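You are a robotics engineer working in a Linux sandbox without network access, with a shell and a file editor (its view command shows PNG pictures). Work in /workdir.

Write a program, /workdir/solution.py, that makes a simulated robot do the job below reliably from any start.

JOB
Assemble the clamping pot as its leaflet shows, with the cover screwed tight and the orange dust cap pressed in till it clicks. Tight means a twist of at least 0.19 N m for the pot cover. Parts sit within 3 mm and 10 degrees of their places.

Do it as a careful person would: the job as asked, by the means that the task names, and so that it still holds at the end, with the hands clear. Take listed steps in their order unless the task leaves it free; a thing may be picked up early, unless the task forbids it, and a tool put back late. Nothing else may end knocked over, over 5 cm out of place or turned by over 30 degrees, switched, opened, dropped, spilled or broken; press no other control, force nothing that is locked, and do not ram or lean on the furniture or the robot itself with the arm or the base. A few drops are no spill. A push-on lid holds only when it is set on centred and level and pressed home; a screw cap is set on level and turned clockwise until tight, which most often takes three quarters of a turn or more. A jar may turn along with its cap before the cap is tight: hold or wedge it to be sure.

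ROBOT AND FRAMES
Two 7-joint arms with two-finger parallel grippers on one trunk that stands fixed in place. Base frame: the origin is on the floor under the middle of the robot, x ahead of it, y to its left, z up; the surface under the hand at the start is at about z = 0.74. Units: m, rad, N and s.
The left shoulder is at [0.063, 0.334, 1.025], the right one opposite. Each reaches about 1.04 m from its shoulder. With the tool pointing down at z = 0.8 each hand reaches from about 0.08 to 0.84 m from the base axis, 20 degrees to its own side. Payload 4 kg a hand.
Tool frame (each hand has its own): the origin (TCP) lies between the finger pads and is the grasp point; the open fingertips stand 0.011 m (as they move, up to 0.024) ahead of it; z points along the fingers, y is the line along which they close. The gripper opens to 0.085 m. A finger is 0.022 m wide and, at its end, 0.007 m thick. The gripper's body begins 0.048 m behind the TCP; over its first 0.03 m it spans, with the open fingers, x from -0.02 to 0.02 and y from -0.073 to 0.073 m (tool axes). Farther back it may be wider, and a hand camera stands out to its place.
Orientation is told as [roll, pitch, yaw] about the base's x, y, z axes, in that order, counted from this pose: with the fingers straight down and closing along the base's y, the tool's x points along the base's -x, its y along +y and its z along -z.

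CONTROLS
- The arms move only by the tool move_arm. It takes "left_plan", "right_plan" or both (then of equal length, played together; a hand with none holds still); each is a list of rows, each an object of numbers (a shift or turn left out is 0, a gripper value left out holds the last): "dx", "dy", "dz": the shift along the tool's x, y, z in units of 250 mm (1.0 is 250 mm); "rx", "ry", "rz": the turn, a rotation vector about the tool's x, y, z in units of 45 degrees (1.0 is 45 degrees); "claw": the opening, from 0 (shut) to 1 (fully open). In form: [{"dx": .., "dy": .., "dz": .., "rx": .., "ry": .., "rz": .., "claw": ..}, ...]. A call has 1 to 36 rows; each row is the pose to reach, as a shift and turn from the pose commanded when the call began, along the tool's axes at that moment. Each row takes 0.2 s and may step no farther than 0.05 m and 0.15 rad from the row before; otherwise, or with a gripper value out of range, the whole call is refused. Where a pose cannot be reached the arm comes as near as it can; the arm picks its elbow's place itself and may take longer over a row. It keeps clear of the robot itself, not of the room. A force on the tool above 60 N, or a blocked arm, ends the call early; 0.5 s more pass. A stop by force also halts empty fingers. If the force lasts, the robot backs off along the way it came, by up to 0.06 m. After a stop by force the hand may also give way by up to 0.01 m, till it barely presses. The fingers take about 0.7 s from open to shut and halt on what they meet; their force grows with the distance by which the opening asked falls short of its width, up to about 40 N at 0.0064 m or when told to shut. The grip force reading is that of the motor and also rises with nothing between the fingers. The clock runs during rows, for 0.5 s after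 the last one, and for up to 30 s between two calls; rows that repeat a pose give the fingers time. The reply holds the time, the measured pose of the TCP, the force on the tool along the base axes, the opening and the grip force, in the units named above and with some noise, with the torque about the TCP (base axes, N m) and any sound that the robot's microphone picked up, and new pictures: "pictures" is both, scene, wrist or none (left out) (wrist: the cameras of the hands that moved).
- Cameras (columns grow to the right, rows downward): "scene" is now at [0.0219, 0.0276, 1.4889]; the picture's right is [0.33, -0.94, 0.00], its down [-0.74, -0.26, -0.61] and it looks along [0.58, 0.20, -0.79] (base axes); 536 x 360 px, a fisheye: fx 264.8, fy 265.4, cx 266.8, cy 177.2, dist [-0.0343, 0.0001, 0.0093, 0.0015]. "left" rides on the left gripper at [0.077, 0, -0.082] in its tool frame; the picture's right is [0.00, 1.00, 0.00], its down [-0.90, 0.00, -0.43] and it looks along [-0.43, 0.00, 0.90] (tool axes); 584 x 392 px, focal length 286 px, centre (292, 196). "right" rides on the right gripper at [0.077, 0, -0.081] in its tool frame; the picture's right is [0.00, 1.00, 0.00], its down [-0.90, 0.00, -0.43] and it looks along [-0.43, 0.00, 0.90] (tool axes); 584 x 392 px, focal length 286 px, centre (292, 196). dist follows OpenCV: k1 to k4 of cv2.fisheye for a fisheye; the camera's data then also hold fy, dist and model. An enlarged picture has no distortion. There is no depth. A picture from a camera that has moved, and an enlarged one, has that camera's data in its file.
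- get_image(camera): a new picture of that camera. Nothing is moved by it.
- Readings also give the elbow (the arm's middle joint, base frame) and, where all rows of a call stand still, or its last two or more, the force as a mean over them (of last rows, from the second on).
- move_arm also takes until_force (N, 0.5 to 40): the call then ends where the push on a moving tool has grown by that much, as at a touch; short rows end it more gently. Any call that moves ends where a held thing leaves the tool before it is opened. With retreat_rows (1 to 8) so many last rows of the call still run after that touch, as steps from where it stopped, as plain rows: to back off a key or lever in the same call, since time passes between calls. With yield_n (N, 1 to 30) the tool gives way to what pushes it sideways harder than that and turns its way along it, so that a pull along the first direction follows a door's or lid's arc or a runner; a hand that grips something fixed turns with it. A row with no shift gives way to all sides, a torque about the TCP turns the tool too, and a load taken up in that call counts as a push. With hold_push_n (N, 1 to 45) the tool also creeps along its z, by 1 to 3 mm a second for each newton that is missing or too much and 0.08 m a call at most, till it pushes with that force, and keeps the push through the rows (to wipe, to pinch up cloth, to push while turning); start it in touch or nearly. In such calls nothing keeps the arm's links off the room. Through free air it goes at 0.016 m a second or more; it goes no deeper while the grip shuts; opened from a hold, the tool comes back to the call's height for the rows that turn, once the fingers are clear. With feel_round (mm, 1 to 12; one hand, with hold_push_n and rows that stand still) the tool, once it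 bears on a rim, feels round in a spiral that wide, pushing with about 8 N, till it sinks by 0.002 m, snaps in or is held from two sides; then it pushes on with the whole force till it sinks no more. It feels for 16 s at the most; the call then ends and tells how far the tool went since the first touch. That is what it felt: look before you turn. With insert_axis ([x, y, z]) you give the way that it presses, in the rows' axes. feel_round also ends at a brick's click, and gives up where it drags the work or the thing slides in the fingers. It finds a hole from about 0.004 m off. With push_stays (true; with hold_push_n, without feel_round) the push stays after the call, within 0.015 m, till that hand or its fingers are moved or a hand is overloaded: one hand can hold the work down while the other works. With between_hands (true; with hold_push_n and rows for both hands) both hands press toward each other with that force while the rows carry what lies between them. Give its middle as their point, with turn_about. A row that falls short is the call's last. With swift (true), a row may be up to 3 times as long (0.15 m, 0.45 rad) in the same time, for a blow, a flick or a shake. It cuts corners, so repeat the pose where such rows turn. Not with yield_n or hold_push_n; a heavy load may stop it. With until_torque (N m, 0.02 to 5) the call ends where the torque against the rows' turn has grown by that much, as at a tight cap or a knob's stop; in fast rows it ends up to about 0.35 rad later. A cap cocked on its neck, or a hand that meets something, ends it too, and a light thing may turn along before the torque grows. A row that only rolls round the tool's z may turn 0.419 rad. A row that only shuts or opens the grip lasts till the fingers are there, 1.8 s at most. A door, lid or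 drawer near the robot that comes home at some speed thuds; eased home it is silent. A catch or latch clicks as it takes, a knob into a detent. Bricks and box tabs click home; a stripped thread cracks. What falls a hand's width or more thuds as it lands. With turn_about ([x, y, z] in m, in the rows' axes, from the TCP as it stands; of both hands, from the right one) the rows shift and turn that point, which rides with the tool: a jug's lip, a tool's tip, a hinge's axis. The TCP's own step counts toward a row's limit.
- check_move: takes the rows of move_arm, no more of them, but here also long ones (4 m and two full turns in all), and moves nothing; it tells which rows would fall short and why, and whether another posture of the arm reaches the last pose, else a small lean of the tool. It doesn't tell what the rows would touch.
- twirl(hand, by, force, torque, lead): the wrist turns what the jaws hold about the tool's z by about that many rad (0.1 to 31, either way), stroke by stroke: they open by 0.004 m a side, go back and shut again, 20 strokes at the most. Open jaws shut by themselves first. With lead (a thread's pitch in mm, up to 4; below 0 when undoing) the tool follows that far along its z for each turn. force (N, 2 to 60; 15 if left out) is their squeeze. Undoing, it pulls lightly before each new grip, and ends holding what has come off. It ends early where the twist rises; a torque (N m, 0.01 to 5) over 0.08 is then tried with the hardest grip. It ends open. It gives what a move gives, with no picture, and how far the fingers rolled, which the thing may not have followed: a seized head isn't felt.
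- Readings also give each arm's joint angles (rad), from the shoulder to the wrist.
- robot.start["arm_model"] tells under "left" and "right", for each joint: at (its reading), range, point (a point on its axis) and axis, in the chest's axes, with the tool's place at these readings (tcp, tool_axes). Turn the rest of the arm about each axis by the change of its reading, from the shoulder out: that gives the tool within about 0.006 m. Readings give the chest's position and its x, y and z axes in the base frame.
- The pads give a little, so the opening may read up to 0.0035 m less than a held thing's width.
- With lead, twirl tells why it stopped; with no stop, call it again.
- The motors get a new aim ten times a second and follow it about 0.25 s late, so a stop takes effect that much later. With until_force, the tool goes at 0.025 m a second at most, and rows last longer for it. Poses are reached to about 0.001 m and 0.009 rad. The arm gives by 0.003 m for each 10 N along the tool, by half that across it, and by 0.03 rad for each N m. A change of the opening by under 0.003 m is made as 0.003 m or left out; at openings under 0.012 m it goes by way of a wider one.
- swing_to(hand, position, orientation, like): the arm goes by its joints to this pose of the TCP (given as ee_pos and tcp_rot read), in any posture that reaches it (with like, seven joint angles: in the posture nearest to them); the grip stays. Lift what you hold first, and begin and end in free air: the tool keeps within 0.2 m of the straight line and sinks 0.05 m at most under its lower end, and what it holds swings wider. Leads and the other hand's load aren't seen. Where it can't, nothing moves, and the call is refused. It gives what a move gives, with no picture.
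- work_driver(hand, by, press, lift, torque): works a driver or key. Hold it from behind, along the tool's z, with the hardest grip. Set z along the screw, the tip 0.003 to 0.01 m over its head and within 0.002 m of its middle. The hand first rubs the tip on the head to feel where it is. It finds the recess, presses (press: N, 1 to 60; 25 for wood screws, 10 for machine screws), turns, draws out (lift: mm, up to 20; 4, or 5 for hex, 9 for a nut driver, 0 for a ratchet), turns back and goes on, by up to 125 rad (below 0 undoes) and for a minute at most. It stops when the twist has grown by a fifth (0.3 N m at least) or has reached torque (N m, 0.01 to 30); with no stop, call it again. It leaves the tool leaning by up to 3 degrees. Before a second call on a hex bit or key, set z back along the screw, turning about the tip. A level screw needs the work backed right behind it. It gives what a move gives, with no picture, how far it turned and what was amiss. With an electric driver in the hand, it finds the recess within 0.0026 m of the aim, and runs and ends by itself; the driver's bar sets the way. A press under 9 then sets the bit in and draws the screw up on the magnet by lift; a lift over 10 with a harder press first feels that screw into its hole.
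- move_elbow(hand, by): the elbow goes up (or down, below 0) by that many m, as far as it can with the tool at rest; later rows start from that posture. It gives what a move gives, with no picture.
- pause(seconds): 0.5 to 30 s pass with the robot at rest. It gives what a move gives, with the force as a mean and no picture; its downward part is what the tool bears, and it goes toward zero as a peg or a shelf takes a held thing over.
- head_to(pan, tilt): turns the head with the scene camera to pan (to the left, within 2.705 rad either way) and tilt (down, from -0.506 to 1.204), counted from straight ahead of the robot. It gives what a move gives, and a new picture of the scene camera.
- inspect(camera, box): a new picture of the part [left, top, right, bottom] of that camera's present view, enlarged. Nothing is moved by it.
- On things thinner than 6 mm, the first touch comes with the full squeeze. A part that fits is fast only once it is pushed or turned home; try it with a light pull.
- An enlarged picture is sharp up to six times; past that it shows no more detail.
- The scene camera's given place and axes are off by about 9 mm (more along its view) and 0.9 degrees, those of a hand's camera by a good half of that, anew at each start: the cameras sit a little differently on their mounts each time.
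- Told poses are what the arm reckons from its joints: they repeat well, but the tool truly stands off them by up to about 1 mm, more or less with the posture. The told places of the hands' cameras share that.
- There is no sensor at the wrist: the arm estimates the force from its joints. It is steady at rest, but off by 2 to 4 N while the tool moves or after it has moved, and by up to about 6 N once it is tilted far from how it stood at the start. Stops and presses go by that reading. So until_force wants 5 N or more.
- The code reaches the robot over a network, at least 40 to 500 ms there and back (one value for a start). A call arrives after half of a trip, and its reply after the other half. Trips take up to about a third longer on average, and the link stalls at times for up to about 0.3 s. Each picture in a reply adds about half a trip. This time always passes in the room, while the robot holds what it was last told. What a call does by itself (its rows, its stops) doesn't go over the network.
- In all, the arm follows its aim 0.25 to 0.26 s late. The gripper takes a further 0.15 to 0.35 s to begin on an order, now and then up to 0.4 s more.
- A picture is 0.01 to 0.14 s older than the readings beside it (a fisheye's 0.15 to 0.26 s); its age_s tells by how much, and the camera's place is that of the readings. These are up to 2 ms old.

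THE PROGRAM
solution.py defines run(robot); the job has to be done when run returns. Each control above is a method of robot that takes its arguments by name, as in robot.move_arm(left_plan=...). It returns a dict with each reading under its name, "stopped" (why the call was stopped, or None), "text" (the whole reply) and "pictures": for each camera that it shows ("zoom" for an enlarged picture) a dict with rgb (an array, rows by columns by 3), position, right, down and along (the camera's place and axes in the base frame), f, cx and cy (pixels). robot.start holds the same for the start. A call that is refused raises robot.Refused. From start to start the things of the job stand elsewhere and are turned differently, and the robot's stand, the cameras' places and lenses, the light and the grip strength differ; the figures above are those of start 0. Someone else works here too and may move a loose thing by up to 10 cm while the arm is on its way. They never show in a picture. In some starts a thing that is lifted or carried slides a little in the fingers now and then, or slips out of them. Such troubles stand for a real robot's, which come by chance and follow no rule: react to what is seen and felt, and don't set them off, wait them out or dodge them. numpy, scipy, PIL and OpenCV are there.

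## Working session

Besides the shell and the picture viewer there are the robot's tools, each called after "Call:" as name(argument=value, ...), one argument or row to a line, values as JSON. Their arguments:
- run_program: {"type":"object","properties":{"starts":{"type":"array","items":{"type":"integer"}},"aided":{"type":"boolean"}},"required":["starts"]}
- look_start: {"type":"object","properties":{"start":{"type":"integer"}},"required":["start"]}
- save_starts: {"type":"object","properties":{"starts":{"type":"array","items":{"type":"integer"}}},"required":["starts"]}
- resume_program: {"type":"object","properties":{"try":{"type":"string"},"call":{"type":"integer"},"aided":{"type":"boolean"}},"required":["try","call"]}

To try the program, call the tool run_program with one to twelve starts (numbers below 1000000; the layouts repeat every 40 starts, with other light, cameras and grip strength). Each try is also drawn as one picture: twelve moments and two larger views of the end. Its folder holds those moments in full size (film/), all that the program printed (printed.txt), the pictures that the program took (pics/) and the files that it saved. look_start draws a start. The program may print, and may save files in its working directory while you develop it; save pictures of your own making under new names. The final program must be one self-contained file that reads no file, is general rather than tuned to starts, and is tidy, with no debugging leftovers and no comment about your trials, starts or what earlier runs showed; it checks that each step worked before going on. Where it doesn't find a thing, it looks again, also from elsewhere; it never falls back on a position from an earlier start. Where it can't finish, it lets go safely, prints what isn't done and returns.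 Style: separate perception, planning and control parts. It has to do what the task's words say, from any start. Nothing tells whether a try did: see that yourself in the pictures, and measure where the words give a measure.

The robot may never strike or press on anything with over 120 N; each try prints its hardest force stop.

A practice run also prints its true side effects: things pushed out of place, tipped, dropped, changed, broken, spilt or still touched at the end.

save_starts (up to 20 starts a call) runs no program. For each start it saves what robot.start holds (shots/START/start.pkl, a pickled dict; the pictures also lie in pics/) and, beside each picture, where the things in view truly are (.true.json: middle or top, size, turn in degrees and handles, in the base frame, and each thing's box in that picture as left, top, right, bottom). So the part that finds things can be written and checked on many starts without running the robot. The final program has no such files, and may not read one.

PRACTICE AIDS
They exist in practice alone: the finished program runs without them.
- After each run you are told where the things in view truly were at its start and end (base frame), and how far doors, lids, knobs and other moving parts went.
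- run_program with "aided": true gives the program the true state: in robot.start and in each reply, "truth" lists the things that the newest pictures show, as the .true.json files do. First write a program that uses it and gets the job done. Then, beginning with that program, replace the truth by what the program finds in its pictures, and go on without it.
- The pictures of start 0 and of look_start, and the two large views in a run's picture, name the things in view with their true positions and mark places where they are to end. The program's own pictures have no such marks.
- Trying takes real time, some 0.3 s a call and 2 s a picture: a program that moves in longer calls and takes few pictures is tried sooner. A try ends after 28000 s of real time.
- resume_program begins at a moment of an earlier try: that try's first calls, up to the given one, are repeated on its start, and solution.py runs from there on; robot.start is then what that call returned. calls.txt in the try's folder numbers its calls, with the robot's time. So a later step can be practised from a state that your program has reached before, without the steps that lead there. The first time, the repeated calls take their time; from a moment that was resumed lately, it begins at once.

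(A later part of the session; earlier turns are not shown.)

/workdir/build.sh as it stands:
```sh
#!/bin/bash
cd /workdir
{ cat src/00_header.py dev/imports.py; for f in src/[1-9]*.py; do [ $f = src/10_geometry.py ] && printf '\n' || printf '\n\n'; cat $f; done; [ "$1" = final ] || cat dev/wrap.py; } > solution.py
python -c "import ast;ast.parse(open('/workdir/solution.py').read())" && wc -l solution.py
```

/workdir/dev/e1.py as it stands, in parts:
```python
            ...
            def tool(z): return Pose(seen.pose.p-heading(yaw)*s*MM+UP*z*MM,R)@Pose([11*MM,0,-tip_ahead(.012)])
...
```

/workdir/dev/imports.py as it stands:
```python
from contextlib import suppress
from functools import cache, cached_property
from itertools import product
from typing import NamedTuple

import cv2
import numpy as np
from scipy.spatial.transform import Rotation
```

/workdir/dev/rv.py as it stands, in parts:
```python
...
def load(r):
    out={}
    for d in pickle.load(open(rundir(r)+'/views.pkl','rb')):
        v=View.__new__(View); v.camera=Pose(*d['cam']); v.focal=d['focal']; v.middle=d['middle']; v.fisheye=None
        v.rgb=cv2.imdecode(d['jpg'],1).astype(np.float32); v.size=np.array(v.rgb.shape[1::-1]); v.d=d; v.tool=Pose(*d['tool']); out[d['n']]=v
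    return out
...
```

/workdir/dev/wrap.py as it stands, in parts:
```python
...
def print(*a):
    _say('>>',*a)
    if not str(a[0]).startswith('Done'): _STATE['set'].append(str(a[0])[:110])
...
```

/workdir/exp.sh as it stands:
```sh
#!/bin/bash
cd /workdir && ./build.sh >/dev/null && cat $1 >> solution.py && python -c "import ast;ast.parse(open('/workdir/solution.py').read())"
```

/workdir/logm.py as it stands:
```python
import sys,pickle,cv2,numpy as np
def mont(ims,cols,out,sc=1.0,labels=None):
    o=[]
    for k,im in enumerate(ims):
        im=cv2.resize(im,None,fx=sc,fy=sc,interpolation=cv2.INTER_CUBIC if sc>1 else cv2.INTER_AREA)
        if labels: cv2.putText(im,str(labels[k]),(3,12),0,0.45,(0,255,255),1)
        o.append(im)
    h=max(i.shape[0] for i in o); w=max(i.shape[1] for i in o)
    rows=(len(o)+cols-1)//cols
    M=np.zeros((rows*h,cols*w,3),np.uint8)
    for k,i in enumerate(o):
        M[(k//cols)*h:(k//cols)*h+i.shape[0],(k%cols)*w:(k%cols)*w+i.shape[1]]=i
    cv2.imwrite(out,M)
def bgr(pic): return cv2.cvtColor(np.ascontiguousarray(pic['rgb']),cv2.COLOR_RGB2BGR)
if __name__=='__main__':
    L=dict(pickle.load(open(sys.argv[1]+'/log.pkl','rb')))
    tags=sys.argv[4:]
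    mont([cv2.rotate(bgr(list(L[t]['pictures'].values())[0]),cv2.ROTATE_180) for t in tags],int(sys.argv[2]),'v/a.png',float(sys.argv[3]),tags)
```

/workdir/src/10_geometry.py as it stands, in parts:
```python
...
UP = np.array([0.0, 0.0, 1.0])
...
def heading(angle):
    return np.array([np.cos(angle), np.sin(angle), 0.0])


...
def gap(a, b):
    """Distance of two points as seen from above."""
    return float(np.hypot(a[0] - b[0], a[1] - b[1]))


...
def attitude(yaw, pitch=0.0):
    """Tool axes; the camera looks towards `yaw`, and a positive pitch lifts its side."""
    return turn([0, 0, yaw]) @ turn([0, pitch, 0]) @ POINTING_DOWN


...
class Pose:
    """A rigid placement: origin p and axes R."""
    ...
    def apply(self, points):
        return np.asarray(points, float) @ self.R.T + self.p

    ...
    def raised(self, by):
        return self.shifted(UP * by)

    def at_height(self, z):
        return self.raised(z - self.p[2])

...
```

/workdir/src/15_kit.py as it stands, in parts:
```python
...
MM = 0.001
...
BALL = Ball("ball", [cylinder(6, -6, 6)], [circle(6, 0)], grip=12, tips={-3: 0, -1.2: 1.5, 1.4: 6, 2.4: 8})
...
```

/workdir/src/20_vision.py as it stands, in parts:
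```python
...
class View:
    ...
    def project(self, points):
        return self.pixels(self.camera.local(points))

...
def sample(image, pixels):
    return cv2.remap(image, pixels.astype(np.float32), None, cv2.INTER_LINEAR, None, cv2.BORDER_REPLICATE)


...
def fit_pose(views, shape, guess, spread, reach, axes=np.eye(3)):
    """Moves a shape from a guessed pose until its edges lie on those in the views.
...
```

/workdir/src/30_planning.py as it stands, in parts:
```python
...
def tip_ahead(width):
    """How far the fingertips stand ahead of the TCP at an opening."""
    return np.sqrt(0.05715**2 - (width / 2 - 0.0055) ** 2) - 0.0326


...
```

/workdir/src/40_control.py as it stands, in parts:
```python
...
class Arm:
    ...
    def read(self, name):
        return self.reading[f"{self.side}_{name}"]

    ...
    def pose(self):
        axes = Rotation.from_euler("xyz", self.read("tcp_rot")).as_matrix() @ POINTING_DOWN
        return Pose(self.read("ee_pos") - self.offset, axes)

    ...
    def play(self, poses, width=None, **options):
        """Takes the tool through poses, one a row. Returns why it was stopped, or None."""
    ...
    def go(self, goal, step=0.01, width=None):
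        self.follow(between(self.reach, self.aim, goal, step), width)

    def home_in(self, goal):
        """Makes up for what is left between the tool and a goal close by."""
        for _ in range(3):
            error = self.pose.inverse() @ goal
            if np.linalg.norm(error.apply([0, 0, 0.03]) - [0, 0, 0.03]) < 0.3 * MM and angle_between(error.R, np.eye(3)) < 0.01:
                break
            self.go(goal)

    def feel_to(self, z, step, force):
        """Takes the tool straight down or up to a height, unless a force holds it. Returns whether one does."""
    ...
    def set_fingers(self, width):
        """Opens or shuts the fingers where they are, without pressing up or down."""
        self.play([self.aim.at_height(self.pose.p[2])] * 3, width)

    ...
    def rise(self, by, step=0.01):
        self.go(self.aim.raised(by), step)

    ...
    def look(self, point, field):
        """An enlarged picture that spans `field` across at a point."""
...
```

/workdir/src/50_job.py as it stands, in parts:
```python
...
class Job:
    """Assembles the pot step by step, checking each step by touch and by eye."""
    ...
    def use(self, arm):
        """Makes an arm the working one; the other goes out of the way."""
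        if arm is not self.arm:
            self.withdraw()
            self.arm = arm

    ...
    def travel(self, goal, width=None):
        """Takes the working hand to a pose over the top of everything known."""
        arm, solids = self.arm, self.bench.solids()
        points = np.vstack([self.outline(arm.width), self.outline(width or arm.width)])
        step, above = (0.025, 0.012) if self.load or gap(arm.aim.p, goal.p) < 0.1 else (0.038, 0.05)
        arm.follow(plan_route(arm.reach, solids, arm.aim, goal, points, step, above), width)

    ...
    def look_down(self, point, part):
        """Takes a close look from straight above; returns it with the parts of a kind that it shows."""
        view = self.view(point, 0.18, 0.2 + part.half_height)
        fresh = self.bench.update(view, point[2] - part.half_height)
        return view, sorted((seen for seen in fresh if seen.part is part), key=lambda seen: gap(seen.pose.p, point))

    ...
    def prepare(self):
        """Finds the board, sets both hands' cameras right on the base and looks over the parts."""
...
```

View /workdir/v/a.png

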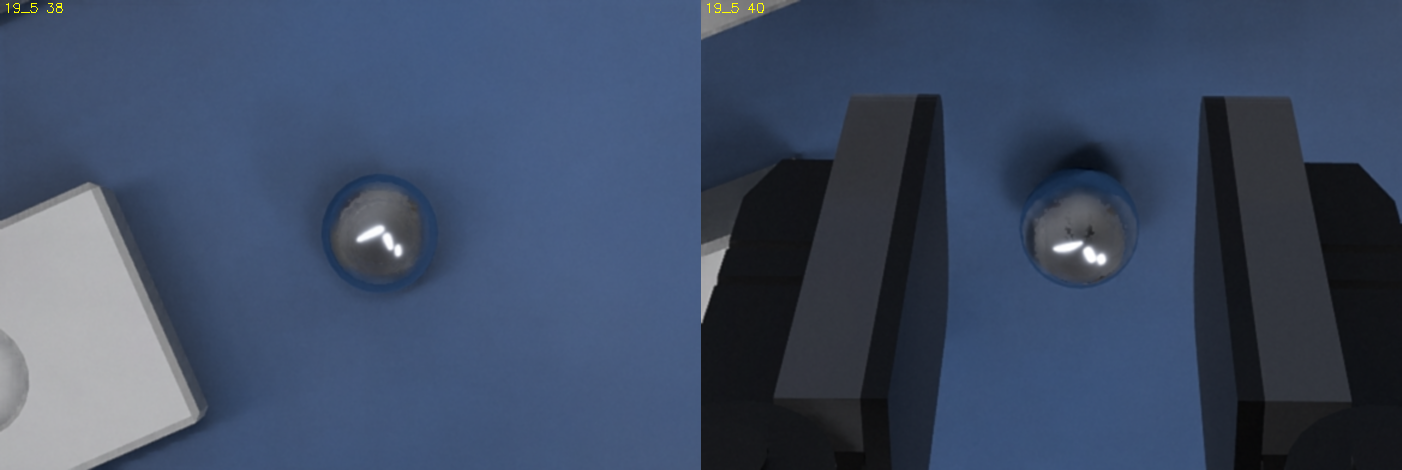

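```bash
cd /workdir && cat > /tmp/t.py <<'E'
import sys; sys.path.insert(0,'/workdir/dev')
from rv import *
ims=[]
for r,n in [('14_3',166),('14_3',181),('13_0',158),('14_4',272)]:
    v=load(r)[n]; w=v.d['width']; t=tip_ahead(w)
    for sg in (1,):
        x,z=np.meshgrid(np.arange(-20,20,.1),np.arange(10,-45,-.1))
        P=v.tool.apply(np.stack([x*MM,0*x+sg*w/2,z*MM+t],-1))
        im=sample(v.rgb,v.project(P)); im=(255*(im/255)**.55).astype(np.uint8)[...,::-1].copy()
        for xx in (-11,0,11): im[::6,int((xx+20)*10)]=(0,0,255)
        for zz in (0,-10,-20,-30): im[int((10-zz)*10),::6]=(0,0,255)
        ims.append(im)
mont(ims,4,'/workdir/v/a.png')
E
python /tmp/t.py
```

```text
(no output)
```

View /workdir/v/a.png

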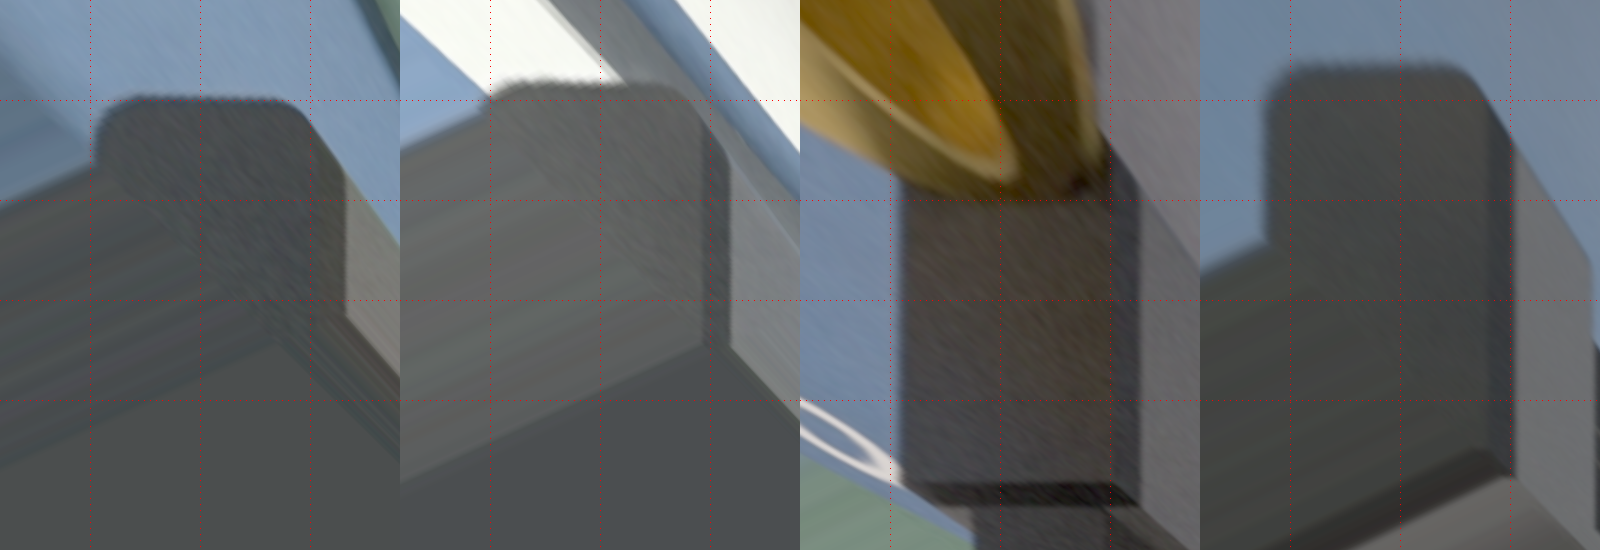

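```bash
cd /workdir && cat > dev/e1.py <<'E'

def _run(robot):
    job=Job(robot); job.prepare()
    B=_STATE['B']; off=np.r_[(B-job.bench.base.p)[:2],0]
    seen=min((s for s in job.bench.loose if s.part is BALL),key=lambda s:gap(s.pose.p,[.592,.096]))
    job.use(job.arms[1]); arm=job.arm
    def locate():
        v=arm.look(seen.pose.p,0.07); p,q=fit_pose([v],BALL,seen.pose,[3*MM,3*MM,0,0,0,0],3*MM)
        t=min((t['centre'] for t in v.rec['truth'] if t['name']=='steel ball'),key=lambda c:gap(c,seen.pose.p))
        if gap(p.p,t-off)>1.2*MM: p=Pose(t-off).at_height(.754)
        seen.pose=p
    job.look_down(seen.pose.p,BALL); locate()
    for pitch,s,hs in [(0,11,(-1,0,.7,1.4)),(30,3,(-1,0,1,2)),(60,3,(-1,0,1,2))]:
        yaw=np.pi-.2
        R=attitude(yaw,np.radians(pitch)); dz=0
        def tool(z): return Pose(seen.pose.p+heading(yaw)*s*MM+UP*(z*MM+dz),R)@Pose([11*MM,0,-tip_ahead(.012)])
        job.travel(tool(25),0.018); arm.go(tool(2)); arm.home_in(tool(2)); arm.feel_to(tool(-16).p[2],.7*MM,6); arm.play([arm.aim.raised(-.001)]*2)
        dz=arm.pose.p[2]-tool(-6).p[2]; _b.print('\np%d touch %.1f'%(pitch,dz*1000),end=' | '); arm.go(tool(20))
        for h in hs:
            arm.go(tool(20),width=.02); locate(); arm.go(tool(8)); arm.home_in(tool(8)); arm.go(tool(h),.003); arm.home_in(tool(h))
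            hh=h+(arm.pose.p[2]-tool(h).p[2])*1000
            arm.play([arm.aim],0.007); w=arm.width; g=arm.read('grip_force')
            try: arm.go(arm.aim.raised(.005),.003); arm.play([arm.aim]*8)
            except Setback: pass
            _b.print('h%.1f w%.1f/%.0fN -> %.1f/%.0fN'%(hh,w*1000,g,arm.width*1000,arm.read('grip_force')),end=' | ')
            if arm.width>.009: arm.go(tool(h+.5),.003)
            arm.set_fingers(.02); arm.rise(.01)
E
./exp.sh dev/e1.py
```

```text
(no output)
```

Call:
run_program(
  starts=[5],
  aided=true,
)

```text
start 5: the program ran to its end; ended at 278 s after 166 calls; force stops 0; side effects: none; picture: runs/020_start5/film.png
truly, at the start (base frame, m): die spring middle [0.71, 0.141, 0.759], turned -52.0 degrees; die spring middle [0.605, 0.046, 0.759], turned -162.0 degrees; die spring middle [0.453, 0.234, 0.759], turned -136.0 degrees; die spring middle [0.681, 0.228, 0.759], turned -12.0 degrees; pot piston middle [0.518, 0.242, 0.756], turned 111.0 degrees; ball cage middle [0.492, 0.093, 0.753], turned 120.0 degrees; steel ball middle [0.666, 0.284, 0.754], turned -82.0 degrees; steel ball middle [0.644, 0.116, 0.758], turned -12.0 degrees; steel ball middle [0.592, 0.096, 0.754], turned -111.0 degrees; pot cover middle [0.619, -0.309, 0.783], turned 115.0 degrees; dust cap middle [0.548, -0.189, 0.761], turned -108.0 degrees; clamping pot base middle [0.6, -0.03, 0.772], turned -90.0 degrees; pot kit board middle [0.57, -0.03, 0.75], turned -90.0 degrees; sliding jaw middle [0.66, 0.478, 0.751], turned 92.0 degrees
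truly, at the end (base frame, m): die spring middle [0.71, 0.141, 0.759], turned -52.0 degrees; die spring middle [0.605, 0.046, 0.759], turned -162.0 degrees; die spring middle [0.453, 0.234, 0.759], turned -136.0 degrees; die spring middle [0.681, 0.228, 0.759], turned -12.0 degrees; pot piston middle [0.518, 0.242, 0.756], turned 111.0 degrees; ball cage middle [0.493, 0.093, 0.753], turned 120.0 degrees; steel ball middle [0.666, 0.284, 0.754], turned -83.0 degrees; steel ball middle [0.645, 0.115, 0.758], turned -12.0 degrees; steel ball middle [0.596, 0.107, 0.754], turned 141.0 degrees; pot cover middle [0.619, -0.309, 0.783], turned 115.0 degrees; dust cap middle [0.549, -0.189, 0.761], turned -108.0 degrees; pot kit board middle [0.57, -0.03, 0.75], turned -90.0 degrees; clamping pot base middle [0.6, -0.03, 0.772], turned -90.0 degrees; towel middle [0.846, 0.195, 0.759], its own corners [[0.829, 0.186, 0.741], [0.787, 0.111, 0.752], [0.896, 0.11, 0.741], [0.931, 0.313, 0.741]], 25% lying open; sliding jaw middle [0.66, 0.478, 0.751], turned 92.0 degrees; leaflet middle [0.868, -0.147, 0.873], turned -91.0 degrees

p0 touch -0.9 | h-1.6 w12.0/18N -> 12.0/18N | h0.2 w0.0/2N -> 0.0/1N | h5.5 w8.0/4N -> 8.0/5N | h5.4 w8.0/5N -> 7.7/4N | 
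p30 touch 11.4 | h-0.9 w6.4/0N -> 6.4/0N | h-0.3 w7.2/0N -> 7.2/0N | h0.8 w6.4/0N -> 6.4/0N | h3.0 w6.4/0N -> 6.4/0N | CRASH ^^^^^^^^^^^^^^^^^^^^^^^^^^^^^^^^^^^^^^^^^^^^^^^^^^^^^^^^^^^^^^^
  File "solution.py", line 1279, in follow
    stopped = self.play(poses + poses[-1:] * 2, width)
  File "solution.py", line 1274, in play
    raise Setback(f"the {self.side} arm fell short")
<run_path>.Setback: the left arm fell short
```

```bash
cd /workdir && cat > solution.py <<'E'
import numpy as np
def run(robot):
    S={'o':robot.start}
    h='left' if robot.start['left_ee_pos'][2]<robot.start['right_ee_pos'][2] else 'right'
    def mv(rows,**k):
        o=robot.move_arm(**{h+'_plan':rows},**k); S['o']=o; return o
    def ball():
        T=robot.get_image(camera=h)['truth']; p=np.array(S['o'][h+'_ee_pos'])
        t=min((t for t in T if t['name']=='steel ball'),key=lambda t:np.linalg.norm(t['centre']-p))
        return '%s/%s/%s'%(round(t['centre'][2]*1000),t['tilt'],round(t['yaw']))
    P0=np.array(robot.start[h+'_ee_pos'])
    def say(t): o=S['o']; print(t,np.round((o[h+'_ee_pos']-P0)*1000,1)[1:],np.round(o[h+'_ft_force'])[1:],ball(),end=' | ')
    U=lambda mm:mm/250
    for side in (4,6,10):
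        mv([dict(claw=.017/.085)]*2)
        mv([dict(dz=U(.7*k)) for k in range(1,30)],until_force=6)
        mv([dict(dy=U(side*k/4),dz=U(side/5)) for k in range(1,5)]); say('side%d'%side)
        for k in range(4): mv([dict(dz=U(-1),dy=U(.4)),dict(dz=U(-2),dy=U(.8))]); say('')
        print()
        mv([dict(dz=U(-3)),dict(dz=U(-3),dy=U(-side-3.2))])
E
```

```text
(no output)
```

Call:
resume_program(
  try="015_start5",
  call=231,
  aided=true,
)

```text
start 5: the program ran to its end; ended at 458 s after 39 calls; force stops 0; side effects: none; picture: runs/021_start5/film.png
truly, at the start (base frame, m): die spring middle [0.71, 0.141, 0.759], turned -52.0 degrees; die spring middle [0.605, 0.046, 0.759], turned -162.0 degrees; die spring middle [0.453, 0.234, 0.759], turned -136.0 degrees; die spring middle [0.681, 0.228, 0.759], turned -12.0 degrees; pot piston middle [0.518, 0.242, 0.756], turned 111.0 degrees; ball cage middle [0.492, 0.093, 0.753], turned 120.0 degrees; steel ball middle [0.666, 0.284, 0.754], turned -82.0 degrees; steel ball middle [0.644, 0.116, 0.758], turned -12.0 degrees; steel ball middle [0.592, 0.096, 0.754], turned -111.0 degrees; pot cover middle [0.619, -0.309, 0.783], turned 115.0 degrees; dust cap middle [0.548, -0.189, 0.761], turned -108.0 degrees; clamping pot base middle [0.6, -0.03, 0.772], turned -90.0 degrees; pot kit board middle [0.57, -0.03, 0.75], turned -90.0 degrees; sliding jaw middle [0.66, 0.478, 0.751], turned 92.0 degrees
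truly, at the end (base frame, m): die spring middle [0.584, -0.015, 0.772], turned -72.0 degrees; die spring middle [0.616, -0.015, 0.772], turned -123.0 degrees; pot piston middle [0.6, -0.03, 0.791], turned 110.0 degrees; ball cage middle [0.601, -0.03, 0.799], turned 150.0 degrees; steel ball middle [0.644, 0.115, 0.758], turned -29.0 degrees; pot cover middle [0.619, -0.309, 0.783], turned 115.0 degrees; dust cap middle [0.548, -0.189, 0.761], turned -108.0 degrees; clamping pot base middle [0.6, -0.03, 0.772], turned -90.0 degrees; pot kit board middle [0.57, -0.03, 0.75], turned -90.0 degrees; towel middle [0.846, 0.195, 0.759], its own corners [[0.829, 0.186, 0.741], [0.787, 0.111, 0.752], [0.896, 0.11, 0.741], [0.931, 0.313, 0.741]], 25% lying open; leaflet middle [0.868, -0.147, 0.873], turned -91.0 degrees; clamping knob middle [0.747, 0.458, 0.758], turned -90.0 degrees; sliding jaw middle [0.66, 0.478, 0.751], turned 92.0 degrees; fixed jaw middle [0.66, 0.542, 0.751], turned 92.0 degrees; aluminium billet middle [0.751, 0.54, 0.757], turned 2.0 degrees
side4 [-3.2 -8.9] [2. 2.] 758/31/-12 |  [-5.1 -8.2] [-0.  1.] 758/34/-23 |  [-5.9 -5.3] [-0.  0.] 758/34/-23 |  [-5.6 -3.6] [-0. -1.] 758/34/-23 |  [-6.4 -1.4] [-0. -3.] 758/34/-23 | 
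side6 [-5.2 -8.9] [2. 2.] 758/34/-24 |  [-6.1 -8.1] [1. 0.] 758/48/-26 |  [-7.9 -6.2] [ 1. -1.] 758/51/-28 |  [-8.  -3.7] [-0. -1.] 758/51/-28 |  [-9.1 -1.9] [-0. -2.] 758/51/-28 | 
side10 [-6.2 -9. ] [4. 3.] 758/52/-28 |  [-6.7 -8.2] [3. 2.] 758/57/-31 |  [-9.3 -6.1] [3. 1.] 758/75/-33 |  [-11.5  -5.1] [-0.  0.] 758/73/-28 |  [-12.7  -2.6] [-1. -1.] 758/74/-29 |
```

```bash
cd /workdir; ls; wc -l src/*; cat build.sh; cat src/00_header.py src/10_geometry.py src/15_kit.py
```

```text
build.sh
cal_r0.pkl
dev
dist.py
exp.sh
fit1.py
fitlib.py
lib2.py
lib_explore.py
logm.py
mont.py
pics
runs
shots
solution.py
src
start0
v
    7 src/00_header.py
  102 src/10_geometry.py
  183 src/15_kit.py
  234 src/20_vision.py
  310 src/25_finding.py
  348 src/30_planning.py
  139 src/40_control.py
  394 src/50_job.py
 1717 total
#!/bin/bash
cd /workdir
{ cat src/00_header.py dev/imports.py; for f in src/[1-9]*.py; do [ $f = src/10_geometry.py ] && printf '\n' || printf '\n\n'; cat $f; done; [ "$1" = final ] || cat dev/wrap.py; } > solution.py
python -c "import ast;ast.parse(open('/workdir/solution.py').read())" && wc -l solution.py
"""Assembles the clamping pot: four springs, piston, cage, three balls, cover and dust cap.

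The head camera finds the kit's board. Each hand's camera is then calibrated on the pot's
base, finds the parts, measures each one just before it is gripped and again in the fingers,
and checks it once it is in place. Grips and ways are planned against a model of the bench.
"""

# ======================================================================================
# Geometry
# ======================================================================================

UP = np.array([0.0, 0.0, 1.0])
POINTING_DOWN = np.diag([-1.0, 1.0, -1.0])


def turn(vector):
    """Rotation matrix of a rotation vector."""
    return cv2.Rodrigues(np.array(vector, float))[0]


def wrap(angle, period=2 * np.pi):
    return (angle + period / 2) % period - period / 2


def unit(vector):
    return np.asarray(vector, float) / (np.linalg.norm(vector, axis=-1, keepdims=True) + 1e-12)


def heading(angle):
    return np.array([np.cos(angle), np.sin(angle), 0.0])


def bearing(vector):
    return float(np.arctan2(vector[1], vector[0]))


def gap(a, b):
    """Distance of two points as seen from above."""
    return float(np.hypot(a[0] - b[0], a[1] - b[1]))


def cross(a, b):
    return np.array([a[1] * b[2] - a[2] * b[1], a[2] * b[0] - a[0] * b[2], a[0] * b[1] - a[1] * b[0]])


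def arc_between(a, b):
    """Rotation vector of the shortest turn from direction a to direction b."""
    across = cross(a, b)
    return unit(across) * np.arctan2(np.linalg.norm(across), np.dot(a, b))


def angle_between(axes, other):
    """Angle of the turn from one set of axes to another."""
    return float(np.arccos(min(1.0, max(-1.0, (np.sum(axes * other) - 1) / 2))))


def attitude(yaw, pitch=0.0):
    """Tool axes; the camera looks towards `yaw`, and a positive pitch lifts its side."""
    return turn([0, 0, yaw]) @ turn([0, pitch, 0]) @ POINTING_DOWN


def lean_and_yaw(axes):
    """Splits tool axes into a lean from the vertical (rotation vector) and a yaw."""
    lean = arc_between(-UP, axes[:, 2])
    return lean, bearing((turn(-lean) @ axes @ POINTING_DOWN)[:, 0])


class Pose:
    """A rigid placement: origin p and axes R."""

    def __init__(self, p=(0.0, 0.0, 0.0), R=None):
        self.p = np.array(p, float)
        self.R = np.eye(3) if R is None else np.array(R, float)

    def __matmul__(self, other):
        return Pose(self.p + self.R @ other.p, self.R @ other.R)

    def inverse(self):
        return Pose(-self.R.T @ self.p, self.R.T)

    def apply(self, points):
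        return np.asarray(points, float) @ self.R.T + self.p

    def local(self, points):
        return (np.asarray(points, float) - self.p) @ self.R

    def shifted(self, by):
        return Pose(self.p + by, self.R)

    def raised(self, by):
        return self.shifted(UP * by)

    def at_height(self, z):
        return self.raised(z - self.p[2])

    @property
    def axis(self):
        return self.R[:, 2]

    @property
    def yaw(self):
        return bearing(self.R[:, 0])

    @property
    def tilt(self):
        """Angle between the z axis and the vertical, whichever way it points."""
        return float(np.arccos(min(1.0, abs(self.R[2, 2]))))


# ======================================================================================
# The kit: shapes and measures
# ======================================================================================

MM = 0.001
TABLE_TOP = 0.740
BOARD_TOP = TABLE_TOP + 8 * MM
LEAFLET_WIDTH, LEAFLET_HEIGHT = 0.43, 0.265


class Prism(NamedTuple):
    """An upright box with rounded corners; with no half sides it is a cylinder."""

    low: float
    high: float
    radius: float = 0.0
    half: tuple = (0.0, 0.0)
    at: tuple = (0.0, 0.0)
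    yaw: float = 0.0

    def aside(self, points):
        """Signed distance of points from the prism as seen from above."""
        x, y = points[..., 0] - self.at[0], points[..., 1] - self.at[1]
        cos, sin = np.cos(self.yaw), np.sin(self.yaw)
        u, v = abs(cos * x + sin * y) - self.half[0], abs(cos * y - sin * x) - self.half[1]
        outside = np.hypot(np.maximum(u, 0), np.maximum(v, 0))
        return outside + np.minimum(np.maximum(u, v), 0) - self.radius

    def holds(self, points, depth):
        z = points[..., 2]
        return (self.aside(points) < -depth) & (z > self.low + depth) & (z < self.high - depth)

    def placed(self, pose):
        """An upright prism round this one, once it is moved to the pose (exact if that is level)."""
        ends = pose.apply([[*self.at, self.low], [*self.at, self.high]])
        sag = self.radius * np.sin(pose.tilt)
        heights = ends[:, 2].min() - sag, ends[:, 2].max() + sag
        middle = tuple(ends[:, :2].mean(0))
        if pose.tilt < 0.01:
            return Prism(*heights, self.radius, self.half, middle, self.yaw + pose.yaw)
        rounding = self.radius * np.cos(pose.tilt)
        half = gap(*ends) / 2, self.radius - rounding
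        return Prism(*heights, rounding, half, middle, bearing(pose.axis))


def cylinder(radius, low, high, at=(0, 0)):
    """A cylinder from measures in mm."""
    return Prism(low * MM, high * MM, radius * MM, at=(at[0] * MM, at[1] * MM))


def box(half, low, high, at=(0, 0)):
    """A box from measures in mm."""
    return Prism(low * MM, high * MM, 0.0, (half[0] * MM, half[1] * MM), (at[0] * MM, at[1] * MM))


def circle(radius, z, at=(0, 0)):
    """Points and tangents along a circular edge, from measures in mm."""
    angles = np.linspace(0, 2 * np.pi, 24 + int(1.4 * radius), endpoint=False)
    outward = np.stack([np.cos(angles), np.sin(angles), 0 * angles], axis=1)
    return np.stack([(radius * outward + [*at, z]) * MM, np.cross(UP, outward)])


def rectangle(half, z, at=(0, 0), per_side=16):
    """Points and tangents along the edges of a level rectangle, from measures in mm."""
    corners = np.array([(1, 1, 0), (-1, 1, 0), (-1, -1, 0), (1, -1, 0)]) * [*half, 0] + [*at, z]
    sides = [np.linspace(corners[k - 1], corners[k], per_side, endpoint=False) * MM for k in range(4)]
    return np.hstack([np.stack([side, unit(np.gradient(side, axis=0))]) for side in sides])


class Shape:
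    """A solid body, the hollows in it, and the sharp edges that a camera can find on it."""

    def __init__(self, body, edges, hollows=()):
        self.body, self.edges, self.hollows = body, np.hstack(edges), hollows

    def edges_from(self, eye, up):
        return self.edges

    def outline(self, pose, eye):
        """Points and tangents of the edges that can be seen from `eye`, in the shape's axes."""
        eye = pose.local(eye)
        edges = self.edges_from(eye, UP @ pose.R)
        steps = np.array([1, 2, 4, 7, 10, 14, 19, 25, 35]) * MM
        sight = edges[0] + steps[:, None, None] * unit(eye - edges[0])
        hidden = np.any([prism.holds(sight, 0.15 * MM) for prism in self.body], axis=(0, 1))
        return edges[:, ~hidden]


class Part(Shape):
    """A loose, round part. Its origin is its middle and its z axis is its axis.

    `grip` is its width where it is held (mm). `tips` gives the heights (mm) at which the
    fingertips may stand on it, each with a cost for how poorly they then hold.
    """

    def __init__(self, name, body, edges, grip, tips, hollows=()):
        super().__init__(body, edges, hollows)
        self.name, self.grip, self.tips = name, grip * MM, tips
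        self.radius = max(prism.radius for prism in body)
        self.half_height = max(prism.high for prism in body)
        self.small = self.radius < 10 * MM
        rims = [circle(prism.radius / MM, z / MM)[0] for prism in body for z in (prism.low, prism.high)]
        self.surface = np.vstack(rims)

    def stance(self, axes):
        """The height of the middle over a level support, for the part turned like this."""
        return -float((self.surface @ axes[2]).min())


class Ball(Part):
    """A mirror ball. Its edges are its contour and the image of the horizon on it."""

    def edges_from(self, eye, up):
        sight = unit(eye)
        ring = self.edges[0] / self.radius
        contour = ring @ turn(arc_between(UP, sight)).T
        horizon = unit(sight + ring @ turn(arc_between(UP, up)).T - 0.15 * up)
        loops = [np.stack([loop, np.roll(loop, 1, 0) - np.roll(loop, -1, 0)]) for loop in (contour, horizon)]
        return np.hstack(loops) * self.radius

    def outline(self, pose, eye):
        return self.edges_from(pose.local(eye), UP @ pose.R)


CORNERS = np.array([(1, 1), (-1, 1), (-1, -1), (1, -1)])
SPRING_POCKETS = 15 * CORNERS
BALL_POCKETS = [20.1 * heading(k * 2 * np.pi / 3)[:2] for k in range(3)]
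PINS = 44 * CORNERS[1::2]
RACKS = [((17, 87.5), (45, 212.5)), ((13, 65), (-5, 215)), ((20, 20), (-85, -150))]

# The base and the board share their origin: the middle of the base's underside.
BASE = Shape(
    body=[box((55, 55), 0, 11.5), cylinder(33, 11, 21), cylinder(31.4, 11, 22), cylinder(7.5, 22, 46.5),
          cylinder(6, 22, 48)],
    edges=[rectangle((55, 55), 0.3), rectangle((55.1, 55.1), 11.2), circle(31.4, 22.2), circle(6, 48),
           *(circle(7, 21.9, at) for at in SPRING_POCKETS), *(circle(3, 11.4, at) for at in PINS)],
    hollows=[cylinder(7, 13, 22, at) for at in SPRING_POCKETS],
)
BOARD_SLAB = box((149, 339), -8, 0, (-30, 0))
BOARD = Shape(
    body=[BOARD_SLAB, *(box(half, 0, 12, at) for half, at in RACKS)],
    edges=[rectangle(half, 11.9, at) for half, at in RACKS],
    hollows=[*(cylinder(7, 4, 12, (45, 145 + 45 * k)) for k in range(4)),
             *(cylinder(6, 8, 12, (-5, 170 + 45 * k)) for k in range(3)), cylinder(10.6, 4, 12, (-85, -150))],
)

SPRING = Part(
    "spring", [cylinder(6, -11, 11)],
    [circle(5.95, 9.5), circle(5.95, -9.5), circle(5.2, 11), circle(5.2, -11)],
    grip=12, tips={2.5: 0, 4.5: 1.5, 6.5: 4},
)
PISTON = Part(
    "piston", [cylinder(28.3, -8.5, 2.4), cylinder(11.2, 2, 7.5), cylinder(10.2, 2, 8.5)],
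    [circle(28.35, 2.5), circle(8.25, 8.5), circle(10.25, 8.6), circle(11.3, 3)],
    grip=56, tips={-6: 0, -4: 1.2, -2.5: 3},
)
CAGE = Part(
    "cage", [cylinder(28.8, -5.5, 4.9), cylinder(28.3, -5.5, 5.5)],
    [circle(28.4, 5.5), circle(11.9, 5.5), *(circle(6.8, 5.5, at) for at in BALL_POCKETS)],
    grip=58, tips={-3: 0, -0.5: 1.2, 1.5: 3}, hollows=[cylinder(6.8, -1.5, 5.5, at) for at in BALL_POCKETS],
)
BALL = Ball("ball", [cylinder(6, -6, 6)], [circle(6, 0)], grip=12, tips={-3: 0, -1.2: 1.5, 1.4: 6, 2.4: 8})
COVER = Part(
    "cover", [cylinder(38, -35, 19), cylinder(36, -35, 21), cylinder(24.9, 21, 35)],
    [circle(10.2, 35.2), circle(24.9, 35.2), circle(36.1, 21.2), circle(38.1, 18.8)],
    grip=51.5, tips={23.5: 0, 26: 1.5},
)
CAP = Part(
    "dust cap", [cylinder(10, -11.5, 11.5), cylinder(11, -1, 10.5), cylinder(15, -3.5, -0.5)],
    [circle(10, 12), circle(11, 10.5), circle(15, -0.4), circle(15.15, -2.8)],
    grip=22, tips={2: 0, 4: 1.5},
)

# Where the middles of the parts belong (m): in the base's axes, the balls in the cage's.
SPRING_SEATS = [Pose(np.r_[at, 24] * MM) for at in SPRING_POCKETS]
PISTON_SEAT = Pose([0, 0, 43.5 * MM])
CAGE_SEAT = Pose([0, 0, 51.5 * MM])
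BALL_SEATS = [Pose(np.r_[at, 4.5] * MM) for at in BALL_POCKETS]
COVER_SET_ON = Pose([0, 0, 52 * MM])
COVER_SEAT = Pose([0, 0, 47 * MM])
CAP_SET_IN = Pose([0, 0, 87 * MM])
CAP_SEAT = Pose([0, 0, 85.5 * MM])
THREAD_PITCH_MM = 1.5
```

```bash
cd /workdir; cat src/20_vision.py
```

```text
# ======================================================================================
# Perception: pictures, and fitting shapes to them
# ======================================================================================


class View:
    """One picture and the camera that took it."""

    def __init__(self, picture):
        axes = np.array([picture["right"], picture["down"], picture["along"]]).T
        self.camera = Pose(picture["position"], Rotation.from_matrix(axes).as_matrix())
        self.focal = np.array([picture["f"], picture.get("fy", picture["f"])])
        self.middle = np.array([picture["cx"], picture["cy"]]) - 0.5
        self.fisheye = picture.get("dist") if picture.get("model") == "fisheye" else None
        self.rgb = cv2.GaussianBlur(picture["rgb"].astype(np.float32), (0, 0), 0.7)
        self.size = np.array(self.rgb.shape[1::-1])

    def pixels(self, seen):
        """Pixels of points given in the camera's own axes."""
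        flat = seen[..., :2] / np.maximum(seen[..., 2:], 1e-3)
        if self.fisheye is not None:
            spread = np.linalg.norm(flat, axis=-1, keepdims=True) + 1e-9
            angle = np.arctan(spread)
            flat = flat / spread * angle * np.polyval([*self.fisheye[::-1], 1], angle**2)
        return flat * self.focal + self.middle

    def project(self, points):
        return self.pixels(self.camera.local(points))

    def scale(self, point):
        """Pixels per metre at a point."""
        return self.focal[0] / max(self.camera.local(point)[2], 0.01)

    def contains(self, pixels, margin=0.0):
        return np.all((pixels > margin) & (pixels < self.size - 1 - margin), axis=-1)

    def shows(self, point, radius):
        """Whether a round thing lies wholly in the picture."""
        return bool(self.contains(self.project(point), radius * self.scale(point)))

    @cached_property
    def yellow(self):
        return has_colour(self.rgb, YELLOW).astype(np.uint8)

    def silhouette(self, points, margin):
        """A mask of the convex hull of some points, grown by a margin."""
        hull = cv2.convexHull(np.round(self.project(points)).astype(np.int32))
        mask = cv2.fillConvexPoly(np.zeros(self.size[::-1], np.uint8), hull, 1)
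        return cv2.polylines(mask, [hull], True, 1, 1 + int(2 * margin * self.scale(points[0])))

    def along_ray(self, point, z):
        """The point at height z that is seen at the same pixel."""
        ray = point - self.camera.p
        return self.camera.p + ray * (z - self.camera.p[2]) / ray[2]

    def ground_point(self, pixel, z):
        flat = (np.asarray(pixel) - self.middle) / self.focal
        return self.along_ray(self.camera.apply([*flat, 1.0]), z)


def sample(image, pixels):
    return cv2.remap(image, pixels.astype(np.float32), None, cv2.INTER_LINEAR, None, cv2.BORDER_REPLICATE)


def tints(rgb):
    """How much redder, and how much bluer, than green the pixels are (log ratios)."""
    red, green, blue = np.moveaxis(np.log(rgb + 10), -1, 0)
    return red - green, blue - green


def has_colour(rgb, colour):
    (least_red, most_red), (least_blue, most_blue) = colour
    red, blue = tints(rgb)
    return (red > least_red) & (red < most_red) & (blue > least_blue) & (blue < most_blue)


YELLOW = (-0.08, 0.42), (-9, -0.42)
BRASS = (-0.1, 0.42), (-9, -0.1)
ORANGE = (0.45, 1.0), (-0.7, -0.1)
BLUE = (-9, -0.12), (0.14, 9)
GREY = (-0.15, 0.15), (-0.14, 0.16)


class TopView:
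    """A view redrawn as a map of a level plane, with x to the right and y downward."""

    def __init__(self, view, z, step, bounds=None):
        if bounds is None:
            corners = [view.ground_point(view.size * (corner + 1) / 2, z)[:2] for corner in CORNERS]
            corners = np.clip(corners, view.camera.p[:2] - 0.45, view.camera.p[:2] + 0.45)
            bounds = corners.min(0), corners.max(0)
        x, y = np.meshgrid(*(np.arange(low, high, step) for low, high in zip(*bounds)))
        self.step, self.points = step, np.stack([x, y, np.full_like(x, z)], axis=-1)
        pixels = view.project(self.points)
        self.valid = view.contains(pixels)
        self.rgb = sample(view.rgb, pixels)

    def read(self, image, points):
        """The values of a map at these places."""
        return sample(image.astype(np.float32), (points[..., :2] - self.points[0, 0, :2]) / self.step)

    def spots(self, radius):
        """Offsets (m, as complex numbers) of the pixels round a place."""
        reach = int(radius / self.step) + 2
        line = np.arange(-reach, reach + 1) * self.step
        return line + 1j * line[:, None]

    def mean(self, image, inner, outer):
        """For each place, the mean of a map between two distances from it."""
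        distance = abs(self.spots(outer))
        band = (distance >= inner) & (distance <= outer)
        return cv2.filter2D(image.astype(np.float32), -1, band / band.sum())

    def ring_likeness(self, radii, blur):
        """For each place, how much of circles with these radii lies on edges (0 to 1)."""
        tones = cv2.GaussianBlur(self.rgb, (0, 0), 0.8)
        slope = cv2.Sobel(tones, -1, 1, 0) + 1j * cv2.Sobel(tones, -1, 0, 1)
        field = (slope**2).sum(-1) * self.valid
        size = cv2.GaussianBlur(abs(field), (0, 0), blur / self.step) + 40.0**2
        spots = self.spots(max(radii))
        band = sum(np.exp(-((abs(spots) - radius) / self.step) ** 2) for radius in radii)
        rings = band / band.sum() * np.exp(2j * np.angle(spots))
        return sum(
            cv2.filter2D(cv2.GaussianBlur(part(field), (0, 0), blur / self.step) / size, -1, part(rings))
            for part in (np.real, np.imag)
        )

    def peaks(self, score, least, spacing, most=6):
        """The highest places of a score, best first, no two closer than `spacing`."""
        score, found = np.where(self.valid, score, 0).astype(np.float32), []
        while len(found) < most and score.max() > least:
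            row, column = np.unravel_index(score.argmax(), score.shape)
            found.append(self.points[row, column])
            cv2.circle(score, (int(column), int(row)), int(spacing / self.step), 0, -1)
        return found


class Match(NamedTuple):
    """Edge points of a shape, and where a view shows them."""

    view: View
    points: np.ndarray
    pixels: np.ndarray
    normals: np.ndarray
    expected: int

    def misses(self, seen):
        """Distances (m) of the points from their edges, for a pose in the camera's axes."""
        points = seen.apply(self.points)
        across = ((self.view.pixels(points) - self.pixels) * self.normals).sum(1)
        return across * points[:, 2] / self.view.focal[0]


def match_edges(view, shape, pose, reach):
    """Looks for an edge within `reach` of each visible edge point of the shape."""
    points, tangents = shape.outline(pose, view.camera.p)
    shown = view.contains(view.project(pose.apply(points)), 3)
    points, tangents = points[shown], tangents[shown]
    if not len(points):
        return Match(view, points, np.zeros((0, 2)), np.zeros((0, 2)), 0)
    pixels = view.project(pose.apply(points))
    along = unit(view.project(pose.apply(points + 1e-4 * tangents)) - pixels)
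    normals = along @ [[0, 1], [-1, 0]]
    reach = max(reach * view.scale(pose.p), 1.5)
    offsets = np.arange(-reach - 1, reach + 1.01, 0.5)
    lines = pixels[:, None] + offsets[:, None] * normals[:, None]
    profile = np.mean([sample(view.rgb, lines + k * along[:, None]) for k in (-1.5, 0, 1.5)], axis=0)
    steep = np.linalg.norm(profile[:, 2:] - profile[:, :-2], axis=2)
    before, here, after, offsets = steep[:, :-2], steep[:, 1:-1], steep[:, 2:], offsets[2:-2]
    merit = np.sqrt(here) * ((here >= before) & (here >= after) & (here > 2.5))
    best = np.arange(len(points)), np.argmax(merit * np.exp(-0.5 * (offsets / reach) ** 2), axis=1)
    bend = np.minimum(before[best] - 2 * here[best] + after[best], -1e-6)
    shift = offsets[best[1]] + 0.25 * (before[best] - after[best]) / bend
    found = merit[best] > 0
    return Match(view, points[found], (pixels + shift[:, None] * normals)[found], normals[found], len(points))


def match_hull(view, shape, pose, reach):
    """Compares how far a shape, and the yellow within `reach` of it, extend in each direction."""
    points, normals = shape.edges[0], circle(8, 0)[1, :, :2]
    pixels = view.project(pose.apply(points))
    margin = reach + 2 / view.scale(pose.p)
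    blob = cv2.findNonZero(view.yellow & view.silhouette(pose.apply(points), margin))
    if blob is None:
        return Match(view, points[:0], normals[:0], normals[:0], len(normals))
    hull = cv2.convexHull(blob)[:, 0]
    farthest = np.argmax(pixels @ normals.T, axis=0)
    seen = hull[np.argmax(hull @ normals.T, axis=0)]
    beyond = ((seen - pixels[farthest]) * normals).sum(1) / view.scale(pose.p)
    found = (beyond < reach + 0.7 / view.scale(pose.p)) & (beyond > -2 * reach) & view.contains(seen, 1)
    return Match(view, points[farthest][found], seen[found], normals[found], len(normals))


def match(view, shape, pose, reach):
    return (match_hull if shape is SPRING else match_edges)(view, shape, pose, reach)


def solve(misses, values, spread, tolerance, rounds=3):
    """Robust least squares; each value is drawn towards zero as its `spread` allows."""
    for _ in range(rounds):
        now = misses(values)
        slopes = np.array([misses(values + 1e-6 * step) - now for step in np.eye(len(values))]) / 1e-6
        weighted = slopes * 0.1 / (tolerance**2 + now**2) / (1 + (now / tolerance / 2) ** 2)
        pull = 1 / np.square(spread)
        values = values - np.linalg.solve(weighted @ slopes.T + np.diag(pull), weighted @ now + pull * values)
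    return values


def fit_pose(views, shape, guess, spread, reach, axes=np.eye(3)):
    """Moves a shape from a guessed pose until its edges lie on those in the views.

    `spread` tells how unsure the guess is, along and about the given axes. Returns the
    pose and the share of its edges that the worst view confirms.
    """

    def moved(values):
        return Pose(guess.p + axes @ values[:3], turn(axes @ values[3:]) @ guess.R)

    def misses(values):
        pose = moved(values)
        return np.concatenate([found.misses(found.view.camera.inverse() @ pose) for found in matches])

    values = np.zeros(6)
    for within in np.geomspace(reach, 0.5 * MM, 7):
        matches = [match(view, shape, moved(values), within) for view in views]
        values = solve(misses, values, np.add(spread, 1e-6), within / 3, rounds=2)
    return moved(values), min(agreement(view, shape, moved(values)) for view in views)


def agreement(view, shape, pose):
    """The share of a shape's edges that the view shows where they should be."""
    found = match(view, shape, pose, 0.5 * MM)
    tolerance = (0.4 if shape is SPRING else 0.2) * MM + 0.5 / view.scale(pose.p)
    return np.sum(abs(found.misses(view.camera.inverse() @ pose)) < tolerance) / max(found.expected, 30)
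```

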